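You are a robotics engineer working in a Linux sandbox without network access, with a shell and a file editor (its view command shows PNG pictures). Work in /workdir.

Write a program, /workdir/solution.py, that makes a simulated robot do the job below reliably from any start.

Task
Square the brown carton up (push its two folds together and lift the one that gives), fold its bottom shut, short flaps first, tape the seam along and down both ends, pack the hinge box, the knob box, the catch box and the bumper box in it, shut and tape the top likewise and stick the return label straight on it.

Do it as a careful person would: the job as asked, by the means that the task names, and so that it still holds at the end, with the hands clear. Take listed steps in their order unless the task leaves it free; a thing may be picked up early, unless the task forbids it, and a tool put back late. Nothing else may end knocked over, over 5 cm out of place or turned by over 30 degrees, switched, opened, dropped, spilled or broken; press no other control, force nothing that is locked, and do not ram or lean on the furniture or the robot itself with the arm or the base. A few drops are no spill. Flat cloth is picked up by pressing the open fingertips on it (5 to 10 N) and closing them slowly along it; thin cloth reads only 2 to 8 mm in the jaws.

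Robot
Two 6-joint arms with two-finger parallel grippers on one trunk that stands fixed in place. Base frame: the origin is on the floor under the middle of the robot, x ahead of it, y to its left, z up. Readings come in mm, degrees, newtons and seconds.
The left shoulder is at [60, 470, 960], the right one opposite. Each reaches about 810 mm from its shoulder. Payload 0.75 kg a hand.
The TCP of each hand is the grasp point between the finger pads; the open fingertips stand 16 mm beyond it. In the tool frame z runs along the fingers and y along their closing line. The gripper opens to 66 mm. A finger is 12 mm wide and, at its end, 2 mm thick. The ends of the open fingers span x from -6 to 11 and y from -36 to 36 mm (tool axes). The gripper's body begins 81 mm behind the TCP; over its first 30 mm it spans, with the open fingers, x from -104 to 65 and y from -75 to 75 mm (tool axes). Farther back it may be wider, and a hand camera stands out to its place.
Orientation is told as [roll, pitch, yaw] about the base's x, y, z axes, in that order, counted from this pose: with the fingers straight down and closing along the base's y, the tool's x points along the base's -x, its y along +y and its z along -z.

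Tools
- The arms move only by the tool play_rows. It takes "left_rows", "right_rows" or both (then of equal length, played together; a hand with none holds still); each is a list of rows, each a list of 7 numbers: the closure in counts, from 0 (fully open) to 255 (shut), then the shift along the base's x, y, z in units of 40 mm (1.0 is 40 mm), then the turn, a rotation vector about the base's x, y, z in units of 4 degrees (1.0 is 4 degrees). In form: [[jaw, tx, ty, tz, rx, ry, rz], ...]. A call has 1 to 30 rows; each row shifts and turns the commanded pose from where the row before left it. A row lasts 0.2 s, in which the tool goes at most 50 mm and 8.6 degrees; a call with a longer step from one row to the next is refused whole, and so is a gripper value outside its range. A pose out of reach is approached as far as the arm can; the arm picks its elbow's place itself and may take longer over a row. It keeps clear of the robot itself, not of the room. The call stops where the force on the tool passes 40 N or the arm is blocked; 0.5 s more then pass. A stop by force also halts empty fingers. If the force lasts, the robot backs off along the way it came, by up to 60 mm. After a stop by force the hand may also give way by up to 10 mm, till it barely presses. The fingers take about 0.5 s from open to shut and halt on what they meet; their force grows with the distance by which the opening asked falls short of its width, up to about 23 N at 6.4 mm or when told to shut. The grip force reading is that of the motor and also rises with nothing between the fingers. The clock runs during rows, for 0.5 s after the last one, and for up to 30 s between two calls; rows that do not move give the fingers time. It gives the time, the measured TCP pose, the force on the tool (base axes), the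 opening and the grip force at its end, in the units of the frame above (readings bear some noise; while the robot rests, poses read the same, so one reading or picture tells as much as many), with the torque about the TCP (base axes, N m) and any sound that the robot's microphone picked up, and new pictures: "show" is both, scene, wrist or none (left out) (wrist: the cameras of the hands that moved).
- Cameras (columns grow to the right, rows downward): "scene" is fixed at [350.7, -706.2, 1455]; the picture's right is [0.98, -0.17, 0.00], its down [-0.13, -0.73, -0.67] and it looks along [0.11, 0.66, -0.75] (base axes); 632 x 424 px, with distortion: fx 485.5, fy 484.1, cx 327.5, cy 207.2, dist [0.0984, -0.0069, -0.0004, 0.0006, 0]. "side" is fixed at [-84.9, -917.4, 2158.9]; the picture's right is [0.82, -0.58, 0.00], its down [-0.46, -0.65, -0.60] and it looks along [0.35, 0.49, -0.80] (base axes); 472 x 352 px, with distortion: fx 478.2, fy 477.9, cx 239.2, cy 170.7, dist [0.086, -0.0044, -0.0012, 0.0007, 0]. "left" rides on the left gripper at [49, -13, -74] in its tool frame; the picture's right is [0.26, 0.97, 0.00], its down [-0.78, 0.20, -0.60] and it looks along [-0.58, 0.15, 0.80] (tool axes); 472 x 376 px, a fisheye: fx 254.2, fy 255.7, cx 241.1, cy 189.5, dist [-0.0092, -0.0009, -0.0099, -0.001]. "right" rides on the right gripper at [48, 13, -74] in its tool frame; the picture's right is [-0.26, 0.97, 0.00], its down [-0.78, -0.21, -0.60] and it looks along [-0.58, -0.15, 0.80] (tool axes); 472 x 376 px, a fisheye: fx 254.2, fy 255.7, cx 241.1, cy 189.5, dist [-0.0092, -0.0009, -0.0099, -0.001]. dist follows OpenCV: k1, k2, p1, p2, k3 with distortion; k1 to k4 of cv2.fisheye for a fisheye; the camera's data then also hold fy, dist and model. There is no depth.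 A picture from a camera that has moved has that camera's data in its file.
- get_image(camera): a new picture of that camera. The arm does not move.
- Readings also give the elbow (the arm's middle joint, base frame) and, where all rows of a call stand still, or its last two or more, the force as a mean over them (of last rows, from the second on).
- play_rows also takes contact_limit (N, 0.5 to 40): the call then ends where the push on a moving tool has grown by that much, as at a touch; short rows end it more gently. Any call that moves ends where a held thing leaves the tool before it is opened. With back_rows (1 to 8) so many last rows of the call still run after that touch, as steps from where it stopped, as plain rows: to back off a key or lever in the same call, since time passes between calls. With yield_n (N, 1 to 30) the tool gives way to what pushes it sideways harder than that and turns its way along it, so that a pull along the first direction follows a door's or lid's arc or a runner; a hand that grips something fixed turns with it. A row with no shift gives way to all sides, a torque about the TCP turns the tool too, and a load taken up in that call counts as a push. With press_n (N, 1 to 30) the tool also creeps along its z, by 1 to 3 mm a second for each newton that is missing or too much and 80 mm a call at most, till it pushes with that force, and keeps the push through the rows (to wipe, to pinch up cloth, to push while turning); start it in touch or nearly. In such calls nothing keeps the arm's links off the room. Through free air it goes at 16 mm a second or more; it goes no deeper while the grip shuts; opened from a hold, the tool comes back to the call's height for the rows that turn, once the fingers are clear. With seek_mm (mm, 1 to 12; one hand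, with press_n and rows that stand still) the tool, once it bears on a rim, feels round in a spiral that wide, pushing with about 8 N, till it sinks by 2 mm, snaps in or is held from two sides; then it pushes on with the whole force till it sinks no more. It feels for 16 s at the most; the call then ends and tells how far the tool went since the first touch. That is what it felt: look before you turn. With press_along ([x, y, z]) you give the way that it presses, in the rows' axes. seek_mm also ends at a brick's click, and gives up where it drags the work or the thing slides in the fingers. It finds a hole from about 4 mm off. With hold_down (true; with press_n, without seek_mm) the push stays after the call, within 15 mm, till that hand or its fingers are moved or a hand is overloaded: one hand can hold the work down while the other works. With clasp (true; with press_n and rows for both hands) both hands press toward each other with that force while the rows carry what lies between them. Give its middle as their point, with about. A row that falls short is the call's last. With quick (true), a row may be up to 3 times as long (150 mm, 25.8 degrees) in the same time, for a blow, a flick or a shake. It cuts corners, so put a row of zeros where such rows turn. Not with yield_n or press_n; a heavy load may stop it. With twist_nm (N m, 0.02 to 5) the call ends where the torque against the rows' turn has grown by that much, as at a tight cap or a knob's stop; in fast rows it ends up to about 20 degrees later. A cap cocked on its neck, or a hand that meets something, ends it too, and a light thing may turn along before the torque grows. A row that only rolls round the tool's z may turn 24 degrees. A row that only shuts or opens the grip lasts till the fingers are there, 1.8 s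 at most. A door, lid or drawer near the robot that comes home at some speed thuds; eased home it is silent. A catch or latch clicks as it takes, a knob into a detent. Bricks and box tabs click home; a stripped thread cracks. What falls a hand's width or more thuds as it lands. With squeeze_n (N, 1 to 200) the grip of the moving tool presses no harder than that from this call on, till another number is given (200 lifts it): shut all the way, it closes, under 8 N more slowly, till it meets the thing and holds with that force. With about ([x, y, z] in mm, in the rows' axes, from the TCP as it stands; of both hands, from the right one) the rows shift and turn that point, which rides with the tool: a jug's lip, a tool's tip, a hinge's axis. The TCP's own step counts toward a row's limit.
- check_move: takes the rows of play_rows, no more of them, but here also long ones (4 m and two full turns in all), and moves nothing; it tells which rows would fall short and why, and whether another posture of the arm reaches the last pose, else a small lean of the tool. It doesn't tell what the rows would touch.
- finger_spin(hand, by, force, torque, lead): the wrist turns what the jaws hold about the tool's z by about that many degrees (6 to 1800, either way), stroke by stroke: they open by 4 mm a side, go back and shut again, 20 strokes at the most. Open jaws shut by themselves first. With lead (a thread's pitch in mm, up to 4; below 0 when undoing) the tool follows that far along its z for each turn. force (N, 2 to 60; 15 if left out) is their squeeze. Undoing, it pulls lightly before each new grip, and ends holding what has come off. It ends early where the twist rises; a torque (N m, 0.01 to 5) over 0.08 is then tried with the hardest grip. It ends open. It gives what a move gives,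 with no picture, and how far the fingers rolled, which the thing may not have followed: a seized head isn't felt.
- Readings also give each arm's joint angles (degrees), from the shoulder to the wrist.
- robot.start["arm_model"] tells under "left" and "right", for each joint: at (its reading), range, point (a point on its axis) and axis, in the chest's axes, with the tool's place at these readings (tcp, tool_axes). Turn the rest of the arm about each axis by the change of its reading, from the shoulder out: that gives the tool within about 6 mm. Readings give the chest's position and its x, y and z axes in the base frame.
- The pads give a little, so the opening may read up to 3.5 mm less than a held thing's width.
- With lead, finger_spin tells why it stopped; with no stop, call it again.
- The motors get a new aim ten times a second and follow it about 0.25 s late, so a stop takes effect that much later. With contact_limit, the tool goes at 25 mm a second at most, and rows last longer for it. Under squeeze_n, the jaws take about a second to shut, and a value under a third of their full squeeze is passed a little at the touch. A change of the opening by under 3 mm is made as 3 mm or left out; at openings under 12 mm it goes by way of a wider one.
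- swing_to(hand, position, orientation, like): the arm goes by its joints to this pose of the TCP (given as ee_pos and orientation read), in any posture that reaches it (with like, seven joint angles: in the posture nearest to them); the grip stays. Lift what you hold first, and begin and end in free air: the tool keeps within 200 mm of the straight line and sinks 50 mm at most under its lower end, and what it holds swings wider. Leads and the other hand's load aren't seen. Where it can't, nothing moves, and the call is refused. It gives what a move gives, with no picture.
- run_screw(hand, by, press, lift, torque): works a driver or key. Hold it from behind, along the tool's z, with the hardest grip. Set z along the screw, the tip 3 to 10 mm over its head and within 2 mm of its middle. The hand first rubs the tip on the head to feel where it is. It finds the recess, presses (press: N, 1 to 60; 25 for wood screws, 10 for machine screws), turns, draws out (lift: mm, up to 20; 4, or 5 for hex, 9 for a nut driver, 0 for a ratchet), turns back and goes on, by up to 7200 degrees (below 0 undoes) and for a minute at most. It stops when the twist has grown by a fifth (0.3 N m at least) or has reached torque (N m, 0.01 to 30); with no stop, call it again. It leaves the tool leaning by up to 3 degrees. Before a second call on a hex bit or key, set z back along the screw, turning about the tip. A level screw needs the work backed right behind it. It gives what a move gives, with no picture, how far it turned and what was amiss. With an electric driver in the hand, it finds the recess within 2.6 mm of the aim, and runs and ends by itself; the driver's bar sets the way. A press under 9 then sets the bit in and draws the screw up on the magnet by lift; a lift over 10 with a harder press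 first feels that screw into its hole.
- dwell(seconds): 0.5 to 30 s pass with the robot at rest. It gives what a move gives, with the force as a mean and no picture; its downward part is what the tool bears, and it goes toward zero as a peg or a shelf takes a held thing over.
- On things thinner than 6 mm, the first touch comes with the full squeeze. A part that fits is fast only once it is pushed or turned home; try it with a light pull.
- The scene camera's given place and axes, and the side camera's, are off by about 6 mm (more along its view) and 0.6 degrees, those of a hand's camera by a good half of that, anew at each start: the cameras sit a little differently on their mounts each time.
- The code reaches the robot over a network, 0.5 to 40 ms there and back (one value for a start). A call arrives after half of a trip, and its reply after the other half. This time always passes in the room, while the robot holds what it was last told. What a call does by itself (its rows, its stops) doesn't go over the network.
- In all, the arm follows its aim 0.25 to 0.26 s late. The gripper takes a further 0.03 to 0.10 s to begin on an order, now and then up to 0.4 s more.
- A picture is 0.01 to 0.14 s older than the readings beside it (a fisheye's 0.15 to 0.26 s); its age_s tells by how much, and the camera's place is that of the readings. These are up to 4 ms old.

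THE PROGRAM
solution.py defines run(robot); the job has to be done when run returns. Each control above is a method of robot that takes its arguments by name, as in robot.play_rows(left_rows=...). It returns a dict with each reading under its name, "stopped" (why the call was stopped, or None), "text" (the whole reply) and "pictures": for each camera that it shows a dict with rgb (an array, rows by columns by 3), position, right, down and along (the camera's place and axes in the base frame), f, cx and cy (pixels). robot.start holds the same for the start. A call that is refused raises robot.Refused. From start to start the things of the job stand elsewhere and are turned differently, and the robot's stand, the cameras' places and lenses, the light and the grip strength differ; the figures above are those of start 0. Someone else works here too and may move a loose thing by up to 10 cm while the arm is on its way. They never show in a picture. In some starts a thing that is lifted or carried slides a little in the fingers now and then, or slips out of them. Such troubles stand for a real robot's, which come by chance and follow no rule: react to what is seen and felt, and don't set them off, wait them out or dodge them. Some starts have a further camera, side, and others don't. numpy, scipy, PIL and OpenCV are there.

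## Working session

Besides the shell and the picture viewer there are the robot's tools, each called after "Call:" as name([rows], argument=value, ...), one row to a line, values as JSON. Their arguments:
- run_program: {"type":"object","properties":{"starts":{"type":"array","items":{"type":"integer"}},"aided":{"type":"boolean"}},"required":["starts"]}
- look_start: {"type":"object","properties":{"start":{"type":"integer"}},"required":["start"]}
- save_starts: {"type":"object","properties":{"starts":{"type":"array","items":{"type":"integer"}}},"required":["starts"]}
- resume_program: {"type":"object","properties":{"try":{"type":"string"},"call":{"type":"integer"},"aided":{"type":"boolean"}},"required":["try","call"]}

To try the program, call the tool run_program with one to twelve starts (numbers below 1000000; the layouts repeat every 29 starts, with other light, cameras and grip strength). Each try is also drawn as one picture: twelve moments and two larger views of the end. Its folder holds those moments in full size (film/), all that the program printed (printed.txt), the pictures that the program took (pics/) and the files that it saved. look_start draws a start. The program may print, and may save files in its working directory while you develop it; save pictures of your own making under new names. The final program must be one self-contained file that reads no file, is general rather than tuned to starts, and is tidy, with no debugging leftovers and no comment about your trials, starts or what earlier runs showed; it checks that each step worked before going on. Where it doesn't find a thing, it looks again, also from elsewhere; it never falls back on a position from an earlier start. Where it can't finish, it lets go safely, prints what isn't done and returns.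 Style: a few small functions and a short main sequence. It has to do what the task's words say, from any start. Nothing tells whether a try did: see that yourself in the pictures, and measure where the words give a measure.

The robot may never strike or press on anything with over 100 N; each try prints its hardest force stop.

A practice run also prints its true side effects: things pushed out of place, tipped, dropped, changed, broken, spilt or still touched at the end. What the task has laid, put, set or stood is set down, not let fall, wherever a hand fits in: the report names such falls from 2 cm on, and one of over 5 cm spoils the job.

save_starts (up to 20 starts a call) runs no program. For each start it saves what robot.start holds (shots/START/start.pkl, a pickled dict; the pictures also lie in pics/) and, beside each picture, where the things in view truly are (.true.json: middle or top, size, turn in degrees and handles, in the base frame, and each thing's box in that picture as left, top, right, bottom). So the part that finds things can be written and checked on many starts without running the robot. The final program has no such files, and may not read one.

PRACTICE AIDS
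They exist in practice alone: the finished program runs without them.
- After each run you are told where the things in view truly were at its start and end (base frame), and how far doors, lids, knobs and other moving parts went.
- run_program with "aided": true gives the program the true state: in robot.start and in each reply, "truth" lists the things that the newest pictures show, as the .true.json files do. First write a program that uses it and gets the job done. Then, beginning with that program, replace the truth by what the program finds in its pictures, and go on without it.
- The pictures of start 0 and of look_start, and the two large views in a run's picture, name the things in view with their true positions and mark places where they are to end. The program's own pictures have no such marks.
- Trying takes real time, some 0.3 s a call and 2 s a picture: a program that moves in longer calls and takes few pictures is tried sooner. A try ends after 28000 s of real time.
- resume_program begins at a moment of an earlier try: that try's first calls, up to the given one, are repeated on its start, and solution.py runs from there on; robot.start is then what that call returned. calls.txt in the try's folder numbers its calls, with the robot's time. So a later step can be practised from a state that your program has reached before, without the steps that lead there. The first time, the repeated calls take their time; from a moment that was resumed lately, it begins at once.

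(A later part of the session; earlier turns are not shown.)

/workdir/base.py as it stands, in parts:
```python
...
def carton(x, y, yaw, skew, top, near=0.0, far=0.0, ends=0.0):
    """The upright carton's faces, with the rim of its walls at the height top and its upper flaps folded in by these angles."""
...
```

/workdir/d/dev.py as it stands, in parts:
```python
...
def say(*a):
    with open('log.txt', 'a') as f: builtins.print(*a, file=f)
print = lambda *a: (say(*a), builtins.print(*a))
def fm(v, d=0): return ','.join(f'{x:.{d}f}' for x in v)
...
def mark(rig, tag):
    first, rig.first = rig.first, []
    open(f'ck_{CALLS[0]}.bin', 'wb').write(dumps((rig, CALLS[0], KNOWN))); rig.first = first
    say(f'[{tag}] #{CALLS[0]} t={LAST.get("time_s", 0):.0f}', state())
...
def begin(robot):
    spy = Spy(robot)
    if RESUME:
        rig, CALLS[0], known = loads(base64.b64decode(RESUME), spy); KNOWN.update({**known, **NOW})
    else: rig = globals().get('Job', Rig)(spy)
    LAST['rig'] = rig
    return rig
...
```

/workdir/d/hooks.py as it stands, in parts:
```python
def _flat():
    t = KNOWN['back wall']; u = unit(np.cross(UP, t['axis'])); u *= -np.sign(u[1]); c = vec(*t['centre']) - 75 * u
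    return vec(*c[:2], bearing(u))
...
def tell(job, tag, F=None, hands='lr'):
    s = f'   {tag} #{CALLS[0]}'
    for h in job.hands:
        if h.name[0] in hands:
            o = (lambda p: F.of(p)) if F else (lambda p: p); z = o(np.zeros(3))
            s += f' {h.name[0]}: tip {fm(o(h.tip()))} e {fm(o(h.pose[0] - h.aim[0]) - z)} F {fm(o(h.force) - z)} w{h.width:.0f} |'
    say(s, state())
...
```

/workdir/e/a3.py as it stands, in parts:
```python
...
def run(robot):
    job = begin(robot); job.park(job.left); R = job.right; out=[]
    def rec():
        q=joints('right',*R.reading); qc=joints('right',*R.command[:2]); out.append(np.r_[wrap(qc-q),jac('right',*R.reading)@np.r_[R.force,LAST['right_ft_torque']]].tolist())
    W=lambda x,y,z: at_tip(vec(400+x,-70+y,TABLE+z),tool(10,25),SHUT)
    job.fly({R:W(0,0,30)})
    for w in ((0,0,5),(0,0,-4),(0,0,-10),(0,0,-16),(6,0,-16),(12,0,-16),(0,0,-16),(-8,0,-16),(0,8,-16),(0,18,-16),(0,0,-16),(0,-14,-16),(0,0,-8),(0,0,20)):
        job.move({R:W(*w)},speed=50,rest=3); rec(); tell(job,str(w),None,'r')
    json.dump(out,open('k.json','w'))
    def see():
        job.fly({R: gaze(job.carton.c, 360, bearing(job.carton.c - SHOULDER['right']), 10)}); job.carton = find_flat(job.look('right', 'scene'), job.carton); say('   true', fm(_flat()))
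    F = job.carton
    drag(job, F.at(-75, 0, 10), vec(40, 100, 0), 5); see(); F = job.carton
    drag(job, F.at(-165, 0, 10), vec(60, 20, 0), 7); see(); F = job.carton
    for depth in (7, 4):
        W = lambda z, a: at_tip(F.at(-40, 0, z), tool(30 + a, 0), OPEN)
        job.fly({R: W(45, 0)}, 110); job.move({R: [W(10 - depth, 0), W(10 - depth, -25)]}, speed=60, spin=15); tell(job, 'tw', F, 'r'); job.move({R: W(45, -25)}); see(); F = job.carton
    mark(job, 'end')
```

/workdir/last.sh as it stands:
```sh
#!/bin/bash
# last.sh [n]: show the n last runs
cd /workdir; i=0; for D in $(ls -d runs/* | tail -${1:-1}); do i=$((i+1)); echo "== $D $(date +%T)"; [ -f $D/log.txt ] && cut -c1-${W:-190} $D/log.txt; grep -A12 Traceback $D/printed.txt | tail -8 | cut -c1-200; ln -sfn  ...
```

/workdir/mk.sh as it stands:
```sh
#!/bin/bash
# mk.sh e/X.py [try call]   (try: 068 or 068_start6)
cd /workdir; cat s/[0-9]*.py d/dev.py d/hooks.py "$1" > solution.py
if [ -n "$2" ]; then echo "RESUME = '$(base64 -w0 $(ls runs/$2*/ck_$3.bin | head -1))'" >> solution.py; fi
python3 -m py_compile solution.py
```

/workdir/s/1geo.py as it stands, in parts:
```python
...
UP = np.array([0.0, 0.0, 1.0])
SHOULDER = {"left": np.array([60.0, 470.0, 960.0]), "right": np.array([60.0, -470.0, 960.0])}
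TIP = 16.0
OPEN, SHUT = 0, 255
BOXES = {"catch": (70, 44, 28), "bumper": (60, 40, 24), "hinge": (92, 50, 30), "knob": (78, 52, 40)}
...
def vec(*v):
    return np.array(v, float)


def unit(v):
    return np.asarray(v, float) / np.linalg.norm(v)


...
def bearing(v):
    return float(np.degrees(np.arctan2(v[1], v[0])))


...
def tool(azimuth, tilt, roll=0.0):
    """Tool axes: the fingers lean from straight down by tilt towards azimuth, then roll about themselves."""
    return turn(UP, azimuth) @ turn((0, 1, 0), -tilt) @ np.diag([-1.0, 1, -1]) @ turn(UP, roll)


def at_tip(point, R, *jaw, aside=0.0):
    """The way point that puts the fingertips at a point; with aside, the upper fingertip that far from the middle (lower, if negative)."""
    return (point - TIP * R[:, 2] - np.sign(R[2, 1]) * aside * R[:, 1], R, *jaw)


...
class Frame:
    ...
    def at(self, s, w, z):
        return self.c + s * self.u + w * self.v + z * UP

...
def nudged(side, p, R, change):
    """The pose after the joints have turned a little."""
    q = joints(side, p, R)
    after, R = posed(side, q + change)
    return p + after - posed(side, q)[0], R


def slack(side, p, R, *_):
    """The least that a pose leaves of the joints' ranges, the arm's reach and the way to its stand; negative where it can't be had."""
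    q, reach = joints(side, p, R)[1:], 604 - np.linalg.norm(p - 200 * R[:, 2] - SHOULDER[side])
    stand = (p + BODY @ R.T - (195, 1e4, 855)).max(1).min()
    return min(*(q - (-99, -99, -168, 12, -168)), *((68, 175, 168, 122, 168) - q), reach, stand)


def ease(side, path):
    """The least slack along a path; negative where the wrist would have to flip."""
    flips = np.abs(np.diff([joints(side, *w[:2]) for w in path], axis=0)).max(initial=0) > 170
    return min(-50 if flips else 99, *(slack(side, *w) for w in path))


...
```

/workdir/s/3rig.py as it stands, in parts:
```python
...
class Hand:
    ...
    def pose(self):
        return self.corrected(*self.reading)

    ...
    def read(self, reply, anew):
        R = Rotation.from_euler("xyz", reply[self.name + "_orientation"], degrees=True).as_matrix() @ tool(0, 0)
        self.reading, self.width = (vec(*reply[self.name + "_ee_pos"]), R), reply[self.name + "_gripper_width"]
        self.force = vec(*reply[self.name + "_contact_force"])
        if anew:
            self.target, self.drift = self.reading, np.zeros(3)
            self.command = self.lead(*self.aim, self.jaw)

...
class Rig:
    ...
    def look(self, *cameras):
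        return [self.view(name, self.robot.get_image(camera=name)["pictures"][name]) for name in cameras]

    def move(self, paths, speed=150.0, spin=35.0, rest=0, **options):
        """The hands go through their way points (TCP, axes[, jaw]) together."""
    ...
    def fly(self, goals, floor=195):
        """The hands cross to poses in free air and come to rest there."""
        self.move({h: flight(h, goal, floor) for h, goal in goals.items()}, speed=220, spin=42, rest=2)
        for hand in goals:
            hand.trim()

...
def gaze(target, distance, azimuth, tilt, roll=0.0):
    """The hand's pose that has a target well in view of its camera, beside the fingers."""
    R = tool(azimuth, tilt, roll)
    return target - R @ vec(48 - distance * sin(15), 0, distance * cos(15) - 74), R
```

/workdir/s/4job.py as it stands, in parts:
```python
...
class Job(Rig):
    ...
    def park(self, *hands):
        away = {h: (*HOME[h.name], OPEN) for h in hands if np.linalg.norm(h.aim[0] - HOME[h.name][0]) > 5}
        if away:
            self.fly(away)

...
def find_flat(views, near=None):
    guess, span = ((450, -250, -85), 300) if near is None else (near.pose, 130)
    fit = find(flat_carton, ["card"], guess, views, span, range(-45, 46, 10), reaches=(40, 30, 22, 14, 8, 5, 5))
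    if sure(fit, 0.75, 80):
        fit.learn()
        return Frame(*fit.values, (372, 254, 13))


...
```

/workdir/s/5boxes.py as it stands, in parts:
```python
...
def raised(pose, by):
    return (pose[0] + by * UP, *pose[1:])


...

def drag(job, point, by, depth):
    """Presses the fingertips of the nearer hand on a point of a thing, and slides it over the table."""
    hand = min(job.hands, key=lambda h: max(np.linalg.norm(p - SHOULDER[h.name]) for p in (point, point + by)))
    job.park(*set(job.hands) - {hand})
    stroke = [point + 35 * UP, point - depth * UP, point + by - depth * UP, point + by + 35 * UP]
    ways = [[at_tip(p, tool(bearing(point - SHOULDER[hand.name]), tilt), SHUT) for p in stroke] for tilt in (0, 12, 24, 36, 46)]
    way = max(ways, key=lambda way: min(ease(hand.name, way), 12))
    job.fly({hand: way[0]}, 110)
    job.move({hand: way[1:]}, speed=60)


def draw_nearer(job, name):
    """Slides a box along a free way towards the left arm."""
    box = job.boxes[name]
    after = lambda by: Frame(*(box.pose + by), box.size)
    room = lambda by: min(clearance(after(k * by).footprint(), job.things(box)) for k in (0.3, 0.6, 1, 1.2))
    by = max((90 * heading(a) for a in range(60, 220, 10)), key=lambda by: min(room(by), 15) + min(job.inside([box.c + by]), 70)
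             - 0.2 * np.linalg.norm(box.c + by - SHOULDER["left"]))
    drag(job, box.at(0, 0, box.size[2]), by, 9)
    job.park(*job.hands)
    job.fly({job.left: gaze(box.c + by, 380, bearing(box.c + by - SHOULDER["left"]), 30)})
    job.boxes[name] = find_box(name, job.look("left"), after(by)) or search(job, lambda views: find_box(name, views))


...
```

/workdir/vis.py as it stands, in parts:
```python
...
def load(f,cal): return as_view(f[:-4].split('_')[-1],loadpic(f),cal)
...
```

```bash
cd /workdir; ./last.sh | sed 's/ [lr]w=2.*//'; python3 - <<'E'
import json,glob,numpy as np
A=np.array(json.load(open(sorted(glob.glob('/workdir/runs/*/k.json'))[-1])))
for i in range(6):
    x,y=np.radians(A[:,i]),-A[:,6+i]; c=np.polyfit(x,y,1); print(i,c.round(2),np.std(y-np.polyval(c,x)).round(3),np.std(y).round(3))
E
```

```text
== runs/070_start16 23:00:06
   (0, 0, 5) #77 r: tip 401,-71,744 e 1,-1,-1 F 0,-2,2 w0 | 
   (0, 0, -4) #78 r: tip 401,-71,739 e 1,-1,3 F -8,-10,13 w0 | 
   (0, 0, -10) #79 r: tip 402,-70,740 e 2,-0,10 F -15,-19,25 w0 | 
  #80 STOP ['run:7'] stopped in row 3 (right hand): the force on the tool passed its limit at 40 N (the readings are from after the stop); the commande
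  File "solution.py", line 926, in run
    job.move({R:W(*w)},speed=50,rest=3); rec(); tell(job,str(w),None,'r')
    ~~~~~~~~^^^^^^^^^^^^^^^^^^^^^^^^^^^
  File "solution.py", line 505, in move
    raise Failed(f"a move was stopped: {stop}")
<run_path>.Failed: a move was stopped: stopped in row 3 (right hand): the force on the tool passed its limit at 40 N (the readings are from after the stop); the commanded pose is now the measured oneTraceback (most recent call last):
  File "<stdin>", line 2, in <module>
IndexError: list index out of range
```

```bash
cd /workdir; sed -i 's/for w in ((0,0,5).*/for w in ((0,0,5),(0,0,-3),(3,4,-7),(4,5,-11),(9,5,-11),(14,2,-11),(4,5,-11),(-2,8,-11),(-4,14,-11),(4,5,-11),(10,-2,-11),(6,8,-8),(0,0,20)):/' e/a3.py; sed -i 's/vec(40, 100, 0), 5)/vec(40, 100, 0), 3)/; s/vec(60, 20, 0), 7)/vec(60, 20, 0), 4)/; s/for depth in (7, 4)/for depth in (3, 5)/' e/a3.py; ./mk.sh e/a3.py 069 74
```

```text
(no output)
```

Call:
resume_program(try="069_start16", call=74, aided=true)

```text
start 16: the program crashed; ended at 171 s after 5 calls; force stops 1, the hardest at 40 N; side effects: none; picture: runs/071_start16/film.png
truly, at the start (base frame, mm): brown carton middle [363.0, -314.0, 742.0], turned -68.0 degrees; hinge box middle [572.0, -130.0, 755.0], turned 54.0 degrees; brown carton inside top [322.0, -331.0, 818.0], turned -68.0 degrees; knob box middle [420.0, -51.0, 760.0], turned 133.0 degrees; catch box middle [406.0, 128.0, 754.0], turned -17.0 degrees; bumper box middle [292.0, -99.0, 752.0], turned 52.0 degrees; return label middle [530.0, 22.0, 815.0], turned -102.0 degrees; brown carton left wall middle [350.0, -282.0, 748.0], turned to 2.0 degrees (shut 90.0, open 0.0); brown carton left bottom flap middle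 [271.0, -314.0, 748.0], turned to 0.0 degrees (shut 90.0, open 0.0); brown carton front bottom flap middle [281.0, -348.0, 742.0], turned to 0.0 degrees (shut 90.0, open 0.0); brown carton back wall middle [420.0, -453.0, 751.0], turned to 178.0 degrees (shut 90.0, open 0.0); brown carton left top flap middle [428.0, -249.0, 748.0], turned to 0.0 degrees (shut 90.0, open 0.0); brown carton front top flap middle [445.0, -280.0, 742.0], turned to 0.0 degrees (shut 90.0, open 0.0); brown carton back bottom flap middle [338.0, -487.0, 751.0], turned to 0.0 degrees (shut 90.0, open 0.0); brown carton back top flap middle [503.0, -419.0, 751.0], turned to 0.0 degrees (shut 90.0, open 0.0); brown carton right wall middle [434.0, -486.0, 744.0], turned to 2.0 degrees (shut 90.0, open 0.0)
truly, at the end (base frame, mm): brown carton middle [363.0, -314.0, 742.0], turned -68.0 degrees; hinge box middle [557.0, 192.0, 755.0], turned 90.0 degrees; brown carton inside top [322.0, -331.0, 818.0], turned -68.0 degrees; knob box middle [377.0, 191.0, 760.0], turned 90.0 degrees; catch box middle [287.0, 197.0, 754.0], turned 89.0 degrees; bumper box middle [468.0, 209.0, 752.0], turned -90.0 degrees; return label middle [530.0, 22.0, 815.0], turned -102.0 degrees; brown carton left top flap middle [428.0, -249.0, 748.0], turned to 0.0 degrees (shut 90.0, open 0.0); label feeder middle [556.0, 17.0, 777.0], turned -102.0 degrees; brown carton left wall middle [350.0, -282.0, 748.0], turned to 2.0 degrees (shut 90.0, open 0.0); brown carton front top flap middle [445.0, -280.0, 742.0], turned to 0.0 degrees (shut 90.0, open 0.0); brown carton left bottom flap middle [271.0, -314.0, 748.0], turned to 0.0 degrees (shut 90.0, open 0.0); brown carton front bottom flap middle [281.0, -348.0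, 742.0], turned to 0.0 degrees (shut 90.0, open 0.0); brown carton back top flap middle [503.0, -419.0, 751.0], turned to 0.0 degrees (shut 90.0, open 0.0); brown carton back wall middle [420.0, -453.0, 751.0], turned to 178.0 degrees (shut 90.0, open 0.0); brown carton right top flap middle [512.0, -453.0, 744.0], turned to -0.0 degrees (shut 90.0, open 0.0)
truly, parts that move: brown carton left wall turns from 90 (shut) to 0 (open) degrees: 2 at the start, 2 to 2 on the way, 2 at the end; brown carton left bottom flap turns from 90 (shut) to 0 (open) degrees: 0 at the start, 0 to 0 on the way, 0 at the end; brown carton front bottom flap turns from 90 (shut) to 0 (open) degrees: 0 at the start, 0 to 0 on the way, 0 at the end; brown carton back wall turns from 90 (shut) to 0 (open) degrees: 178 at the start, 178 to 178 on the way, 178 at the end; brown carton left top flap turns from 90 (shut) to 0 (open) degrees: 0 at the start, 0 to 0 on the way, 0 at the end; brown carton front top flap turns from 90 (shut) to 0 (open) degrees: 0 at the start, 0 to 0 on the way, 0 at the end; brown carton back bottom flap turns from 90 (shut) to 0 (open) degrees: 0 at the start, 0 to 0 on the way, 0 at the end; brown carton back top flap turns from 90 (shut) to 0 (open) degrees: 0 at the start, 0 to 0 on the way, 0 at the end
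Traceback (most recent call last):
  File "solution.py", line 926, in run
    job.move({R:W(*w)},speed=50,rest=3); rec(); tell(job,str(w),None,'r')
    ~~~~~~~~^^^^^^^^^^^^^^^^^^^^^^^^^^^
  File "solution.py", line 505, in move
    raise Failed(f"a move was stopped: {stop}")
<run_path>.Failed: a move was stopped: stopped in row 3 (right hand): the force on the tool passed its limit at 40 N (the readings are from after the stop); the commanded pose is now the measured one
```

```bash
cd /workdir; ./last.sh | sed 's/ [lr]w=2.*//'; python3 - <<'E'
import json,glob,numpy as np
A=np.array(json.load(open(sorted(glob.glob('/workdir/runs/*/k.json'))[-1])))
for i in range(6):
    x,y=np.radians(A[:,i]),-A[:,6+i]; c=np.polyfit(x,y,1); print(i,c.round(2),np.std(y-np.polyval(c,x)).round(3),np.std(y).round(3))
E
```

```text
== runs/071_start16 23:01:37
   (0, 0, 5) #77 r: tip 400,-72,743 e 0,-2,-2 F 0,-2,2 w0 | 
   (0, 0, -3) #78 r: tip 401,-71,739 e 1,-1,2 F -7,-9,13 w0 | 
  #79 STOP ['run:7'] stopped in row 3 (right hand): the force on the tool passed its limit at 40 N (the readings are from after the stop); the commande
  File "solution.py", line 926, in run
    job.move({R:W(*w)},speed=50,rest=3); rec(); tell(job,str(w),None,'r')
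    ~~~~~~~~^^^^^^^^^^^^^^^^^^^^^^^^^^^
  File "solution.py", line 505, in move
    raise Failed(f"a move was stopped: {stop}")
<run_path>.Failed: a move was stopped: stopped in row 3 (right hand): the force on the tool passed its limit at 40 N (the readings are from after the stop); the commanded pose is now the measured oneTraceback (most recent call last):
  File "<stdin>", line 2, in <module>
IndexError: list index out of range
```

```bash
cd /workdir; sed -i 's/for w in ((0,0,5).*/for w in ((0,0,5),(0,0,-3),(-3,-4,-8),(-6,-8,-14),(0,-12,-14),(6,-17,-14),(-6,-8,-14),(-14,-2,-14),(-20,2,-14),(-6,-8,-14),(-9,-12,-20),(-3,-4,-10),(0,0,-5),(0,0,20)):/' e/a3.py; python3 - <<'E'
s=open('/workdir/e/a3.py').read()
s=s.replace("    F = job.carton\n    drag","    return\n    F = job.carton\n    drag").replace("        job.move({R:W(*w)},speed=50,rest=3); rec()","        try: job.move({R:W(*w)},speed=50,rest=3)\n        except Failed: break\n        rec()")
open('/workdir/e/a3.py','w').write(s)
E
./mk.sh e/a3.py 069 74
```

```text
(no output)
```

Call:
resume_program(try="069_start16", call=74)

```text
start 16: the program ran to its end; ended at 187 s after 16 calls; force stops 0; side effects: none; picture: runs/072_start16/film.png
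truly, at the start (base frame, mm): brown carton middle [363.0, -314.0, 742.0], turned -68.0 degrees; hinge box middle [572.0, -130.0, 755.0], turned 54.0 degrees; brown carton inside top [322.0, -331.0, 818.0], turned -68.0 degrees; knob box middle [420.0, -51.0, 760.0], turned 133.0 degrees; catch box middle [406.0, 128.0, 754.0], turned -17.0 degrees; bumper box middle [292.0, -99.0, 752.0], turned 52.0 degrees; return label middle [530.0, 22.0, 815.0], turned -102.0 degrees; brown carton left wall middle [350.0, -282.0, 748.0], turned to 2.0 degrees (shut 90.0, open 0.0); brown carton left bottom flap middle [271.0, -314.0, 748.0], turned to 0.0 degrees (shut 90.0, open 0.0); brown carton front bottom flap middle [281.0, -348.0, 742.0], turned to 0.0 degrees (shut 90.0, open 0.0); brown carton back wall middle [420.0, -453.0, 751.0], turned to 178.0 degrees (shut 90.0, open 0.0); brown carton left top flap middle [428.0, -249.0, 748.0], turned to 0.0 degrees (shut 90.0, open 0.0); brown carton front top flap middle [445.0, -280.0, 742.0], turned to 0.0 degrees (shut 90.0, open 0.0); brown carton back bottom flap middle [338.0, -487.0, 751.0], turned to 0.0 degrees (shut 90.0, open 0.0); brown carton back top flap middle [503.0, -419.0, 751.0], turned to 0.0 degrees (shut 90.0, open 0.0); brown carton right wall middle [434.0, -486.0, 744.0], turned to 2.0 degrees (shut 90.0, open 0.0)
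truly, at the end (base frame, mm): brown carton middle [363.0, -314.0, 742.0], turned -68.0 degrees; hinge box middle [557.0, 192.0, 755.0], turned 90.0 degrees; brown carton inside top [322.0, -331.0, 818.0], turned -68.0 degrees; knob box middle [377.0, 191.0, 760.0], turned 90.0 degrees; catch box middle [287.0, 197.0, 754.0], turned 89.0 degrees; bumper box middle [468.0, 209.0, 752.0], turned -90.0 degrees; return label middle [530.0, 22.0, 815.0], turned -102.0 degrees; brown carton left top flap middle [428.0, -249.0, 748.0], turned to 0.0 degrees (shut 90.0, open 0.0); label feeder middle [556.0, 17.0, 777.0], turned -102.0 degrees; brown carton left wall middle [350.0, -282.0, 748.0], turned to 2.0 degrees (shut 90.0, open 0.0); brown carton front top flap middle [445.0, -280.0, 742.0], turned to 0.0 degrees (shut 90.0, open 0.0); brown carton left bottom flap middle [271.0, -314.0, 748.0], turned to 0.0 degrees (shut 90.0, open 0.0); brown carton front bottom flap middle [281.0, -348.0, 742.0], turned to 0.0 degrees (shut 90.0, open 0.0); brown carton back top flap middle [503.0, -419.0, 751.0], turned to 0.0 degrees (shut 90.0, open 0.0); brown carton back wall middle [420.0, -453.0, 751.0], turned to 178.0 degrees (shut 90.0, open 0.0); brown carton right top flap middle [512.0, -453.0, 744.0], turned to -0.0 degrees (shut 90.0, open 0.0)
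truly, parts that move: brown carton left wall turns from 90 (shut) to 0 (open) degrees: 2 at the start, 2 to 2 on the way, 2 at the end; brown carton left bottom flap turns from 90 (shut) to 0 (open) degrees: 0 at the start, 0 to 0 on the way, 0 at the end; brown carton front bottom flap turns from 90 (shut) to 0 (open) degrees: 0 at the start, 0 to 0 on the way, 0 at the end; brown carton back wall turns from 90 (shut) to 0 (open) degrees: 178 at the start, 178 to 178 on the way, 178 at the end; brown carton left top flap turns from 90 (shut) to 0 (open) degrees: 0 at the start, 0 to 0 on the way, 0 at the end; brown carton front top flap turns from 90 (shut) to 0 (open) degrees: 0 at the start, 0 to 0 on the way, 0 at the end; brown carton back bottom flap turns from 90 (shut) to 0 (open) degrees: 0 at the start, 0 to 0 on the way, 0 at the end; brown carton back top flap turns from 90 (shut) to 0 (open) degrees: 0 at the start, 0 to 0 on the way, 0 at the end
```

```bash
cd /workdir; ./last.sh | sed 's/ [lr]w=2.*//'; python3 - <<'E'
import json,glob,numpy as np
A=np.array(json.load(open(sorted(glob.glob('/workdir/runs/*/k.json'))[-1])))
for i in range(6):
    x,y=np.radians(A[:,i]),-A[:,6+i]; c=np.polyfit(x,y,1); print(i,c.round(2),np.std(y-np.polyval(c,x)).round(3),np.std(y).round(3))
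np.set_printoptions(precision=2,suppress=True,linewidth=200); print(A)
E
```

```text
== runs/072_start16 23:03:43
   (0, 0, 5) #77 r: tip 400,-72,743 e 0,-1,-2 F 0,-2,2 w0 | 
   (0, 0, -3) #78 r: tip 401,-71,740 e 1,-1,3 F -6,-7,12 w0 | 
   (-3, -4, -8) #79 r: tip 401,-71,740 e 4,3,7 F -2,-1,17 w0 | 
   (-6, -8, -14) #80 r: tip 401,-71,740 e 7,7,13 F -1,-0,20 w0 | 
   (0, -12, -14) #81 r: tip 401,-71,740 e 1,11,14 F -4,-0,20 w0 | 
   (6, -17, -14) #82 r: tip 401,-71,740 e -5,16,14 F -6,3,18 w0 | 
   (-6, -8, -14) #83 r: tip 401,-71,740 e 7,6,14 F -3,-4,16 w0 | 
   (-14, -2, -14) #84 r: tip 401,-71,740 e 15,0,14 F -4,-9,18 w0 | 
   (-20, 2, -14) #85 r: tip 401,-71,740 e 21,-4,14 F 1,-6,16 w0 | 
   (-6, -8, -14) #86 r: tip 401,-71,740 e 7,6,14 F -0,1,11 w0 | 
   (-9, -12, -20) #87 r: tip 401,-71,740 e 10,10,20 F -1,1,23 w0 | 
   (-3, -4, -10) #88 r: tip 401,-71,740 e 4,3,10 F -6,-8,8 w0 | 
   (0, 0, -5) #89 r: tip 404,-69,741 e 4,1,6 F -2,-3,2 w0 | 
   (0, 0, 20) #90 r: tip 402,-71,758 e 2,-1,-2 F 4,4,-4 w0 | 
0 [77.82 -0.51] 0.41 1.204
1 [236.02   5.1 ] 1.824 3.8
2 [226.68   1.58] 0.566 2.331
3 [37.97  0.48] 0.256 0.342
4 [71.41 -0.17] 0.724 0.797
5 [ 1.88 -0.02] 0.031 0.034
[[  0.28  -0.56  -0.23  -0.57  -0.2    0.9   -0.78  -0.69   0.05  -0.11   0.43   0.04]
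 [  0.26  -0.11  -0.49  -0.69  -0.63   1.24  -0.09  -3.82   0.86   0.09   1.63  -0.  ]
 [  0.24   0.21   0.45   0.09  -0.24   0.76   0.36  -7.91  -3.58  -0.53   0.1    0.01]
 [  0.29   0.64   0.97  -0.06  -0.36   0.97   0.07  -9.84  -4.83  -0.71  -0.08   0.03]
 [ -0.67   0.75   0.74  -0.23  -0.23   0.84   1.47  -9.29  -4.17  -0.46  -0.17  -0.03]
 [ -1.46   0.35   0.65  -0.56  -0.     0.77   3.15  -8.57  -4.21  -0.04  -0.77   0.04]
 [  0.46   0.85   0.01  -0.36   0.23   1.42  -0.13  -7.44  -2.64  -0.45   0.28   0.  ]
 [  1.53   0.73  -0.01  -0.32   0.01   1.75  -1.16  -7.2   -1.06  -0.49   1.35  -0.08]
 [  2.31   0.72  -0.08   0.11   0.2    1.35  -2.32  -7.34  -2.51  -0.9    0.82  -0.06]
 [  0.18   0.16   0.49   0.14   0.32   0.44   0.63  -5.94  -3.47  -0.4   -0.64   0.01]
 [  0.1    1.22   1.09   0.55  -0.14   0.21   0.61 -11.57  -6.31  -0.94  -0.57  -0.01]
 [  0.06   0.02  -0.73   0.07  -0.1    0.36  -0.12  -2.35   1.45   0.15   1.28  -0.01]
 [  0.25  -0.5   -0.71  -0.29  -0.     0.52  -0.31  -0.14   0.96   0.02   0.62  -0.03]
 [  0.38  -2.13  -0.05  -0.54   0.39   0.91   0.05   1.08  -0.98  -0.14  -0.95  -0.04]]
```

```bash
cd /workdir; python3 - <<'E'
s=open('s/1geo.py').read()
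s=s.replace('''def slack(''','''def pushing(side, pose, force, point=None):
    """The way point at which the soft joints, held at the pose, push with this force at a point (the fingertips, if left out)."""
    p, R = pose[:2]
    lever = TIP * UP if point is None else (point - p) @ R
    ways = np.array([q + Q @ lever - p - R @ lever for q, Q in (nudged(side, p, R, e) for e in np.eye(6))])
    return (*nudged(side, p, R, ways @ force * 3.283 / STIFFNESS), *pose[2:])


def slack(''')
s=s.replace('''TIP = 16.0
''','''STIFFNESS = np.array([78.0, 250, 227, 38, 70, 10])  # N m per radian, from the waist to the wrist
TIP = 16.0
''')
open('s/1geo.py','w').write(s)
s=open('s/5boxes.py').read()
a=s.index('def drag'); b=s.index('def draw_nearer')
s=s[:a]+'''def drag(job, point, by, force):
    """Presses the fingertips of the nearer hand on a point of a thing, and slides it over the table."""
    hand = min(job.hands, key=lambda h: max(np.linalg.norm(p - SHOULDER[h.name]) for p in (point, point + by)))
    job.park(*set(job.hands) - {hand})
    ways = [[at_tip(p, tool(bearing(point - SHOULDER[hand.name]), tilt), SHUT) for p in (point, point + by)] for tilt in (0, 12, 24, 36, 46)]
    start, end = max(ways, key=lambda way: min(ease(hand.name, way), 12))
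    job.fly({hand: raised(start, 35)}, 110)
    job.move({hand: [start, pushing(hand.name, start, -force * UP), pushing(hand.name, end, force * (0.4 * unit(by) - UP)), end, raised(end, 35)]}, speed=60)


'''+s[b:]
s=s.replace("by, 9)","by, 4)")
open('s/5boxes.py','w').write(s)
E
cat > e/a3.py <<'E'
def run(robot):
    job = begin(robot); job.park(job.left); R = job.right
    def see():
        job.fly({R: gaze(job.carton.c, 360, bearing(job.carton.c - SHOULDER['right']), 10)}); job.carton = find_flat(job.look('right', 'scene'), job.carton); say('   true', fm(_flat()))
    F = job.carton; say(fm(_flat()))
    drag(job, F.at(-75, 0, 9), vec(40, 100, 0), 5); see(); F = job.carton
    drag(job, F.at(-165, 0, 9), vec(60, 20, 0), 5); see(); F = job.carton
    for f in (4, 1):
        W = lambda z, a: at_tip(F.at(-40, 0, z), tool(30 + a, 0), OPEN)
        job.fly({R: W(45, 0)}, 110); job.move({R: [W(9,0)]+[pushing('right',W(9, a),-f*UP) for a in (0,-25)]}, speed=60, spin=15); tell(job, 'tw', F, 'r'); job.move({R: [W(9,-25),W(45, -25)]}); see(); F = job.carton
    mark(job, 'end')
E
./mk.sh e/a3.py 069 74
```

```text
(no output)
```

Call:
resume_program(try="069_start16", call=74, aided=true)

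```text
start 16: the program ran to its end; ended at 206 s after 23 calls; force stops 0; side effects: none; picture: runs/073_start16/film.png
truly, at the start (base frame, mm): brown carton middle [363.0, -314.0, 742.0], turned -68.0 degrees; hinge box middle [572.0, -130.0, 755.0], turned 54.0 degrees; brown carton inside top [322.0, -331.0, 818.0], turned -68.0 degrees; knob box middle [420.0, -51.0, 760.0], turned 133.0 degrees; catch box middle [406.0, 128.0, 754.0], turned -17.0 degrees; bumper box middle [292.0, -99.0, 752.0], turned 52.0 degrees; return label middle [530.0, 22.0, 815.0], turned -102.0 degrees; brown carton left wall middle [350.0, -282.0, 748.0], turned to 2.0 degrees (shut 90.0, open 0.0); brown carton left bottom flap middle [271.0, -314.0, 748.0], turned to 0.0 degrees (shut 90.0, open 0.0); brown carton front bottom flap middle [281.0, -348.0, 742.0], turned to 0.0 degrees (shut 90.0, open 0.0); brown carton back wall middle [420.0, -453.0, 751.0], turned to 178.0 degrees (shut 90.0, open 0.0); brown carton left top flap middle [428.0, -249.0, 748.0], turned to 0.0 degrees (shut 90.0, open 0.0); brown carton front top flap middle [445.0, -280.0, 742.0], turned to 0.0 degrees (shut 90.0, open 0.0); brown carton back bottom flap middle [338.0, -487.0, 751.0], turned to 0.0 degrees (shut 90.0, open 0.0); brown carton back top flap middle [503.0, -419.0, 751.0], turned to 0.0 degrees (shut 90.0, open 0.0); brown carton right wall middle [434.0, -486.0, 744.0], turned to 2.0 degrees (shut 90.0, open 0.0)
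truly, at the end (base frame, mm): brown carton middle [391.0, -227.0, 742.0], turned -74.0 degrees; hinge box middle [557.0, 192.0, 755.0], turned 90.0 degrees; brown carton inside top [348.0, -239.0, 818.0], turned -74.0 degrees; knob box middle [377.0, 191.0, 760.0], turned 90.0 degrees; catch box middle [287.0, 197.0, 754.0], turned 89.0 degrees; bumper box middle [468.0, 209.0, 752.0], turned -90.0 degrees; return label middle [530.0, 22.0, 815.0], turned -102.0 degrees; brown carton back bottom flap middle [346.0, -395.0, 751.0], turned to 0.0 degrees (shut 90.0, open 0.0); brown carton back wall middle [432.0, -371.0, 751.0], turned to 178.0 degrees (shut 90.0, open 0.0); brown carton right bottom flap middle [360.0, -428.0, 744.0], turned to -0.0 degrees (shut 90.0, open 0.0); brown carton front bottom flap middle [305.0, -251.0, 742.0], turned to 0.1 degrees (shut 90.0, open 0.0); brown carton left bottom flap middle [299.0, -216.0, 748.0], turned to 0.0 degrees (shut 90.0, open 0.0); brown carton right wall middle [442.0, -405.0, 744.0], turned to 2.0 degrees (shut 90.0, open 0.0); brown carton left wall middle [381.0, -193.0, 748.0], turned to 2.0 degrees (shut 90.0, open 0.0); brown carton back top flap middle [517.0, -346.0, 751.0], turned to 0.0 degrees (shut 90.0, open 0.0); brown carton right top flap middle [523.0, -381.0, 744.0], turned to -0.0 degrees (shut 90.0, open 0.0)
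truly, parts that move: brown carton left wall turns from 90 (shut) to 0 (open) degrees: 2 at the start, 2 to 2 on the way, 2 at the end; brown carton left bottom flap turns from 90 (shut) to 0 (open) degrees: 0 at the start, 0 to 0 on the way, 0 at the end; brown carton front bottom flap turns from 90 (shut) to 0 (open) degrees: 0 at the start, 0 to 0.1 on the way, 0.1 at the end; brown carton back wall turns from 90 (shut) to 0 (open) degrees: 178 at the start, 178 to 178 on the way, 178 at the end; brown carton left top flap turns from 90 (shut) to 0 (open) degrees: 0 at the start, 0 to 0 on the way, 0 at the end; brown carton front top flap turns from 90 (shut) to 0 (open) degrees: 0 at the start, 0 to 0.1 on the way, 0.1 at the end; brown carton back bottom flap turns from 90 (shut) to 0 (open) degrees: 0 at the start, 0 to 0 on the way, 0 at the end; brown carton back top flap turns from 90 (shut) to 0 (open) degrees: 0 at the start, 0 to 0 on the way, 0 at the end
```

```bash
cd /workdir; ./last.sh
```

```text
== runs/073_start16 23:06:46
391,-384,-68
  #80_1 flat  437,-290,-71 err 6,4,1 0.94/488 
   true 431,-294,-71
  #85_2 flat  438,-289,-71 err 7,4,-0 0.96/514 
   true 431,-293,-71
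   tw #87 r: tip -39,1,9 e 1,4,4 F -0,6,8 w66 |  lw=2 carton:400,-224,742 y-73 inside:357,-238,818 y-73
  #91_3 flat  429,-292,-73 err 7,4,-0 0.94/477 
   true 422,-296,-73
   tw #93 r: tip -39,2,9 e 1,3,1 F 0,2,5 w66 |  lw=2 carton:391,-227,742 y-74 inside:348,-239,818 y-74
  #97_4 flat  419,-294,-74 err 8,5,-0 0.94/482 
   true 411,-299,-74
[end] #97 t=206  lw=2 carton:391,-227,742 y-74 inside:348,-239,818 y-74
```

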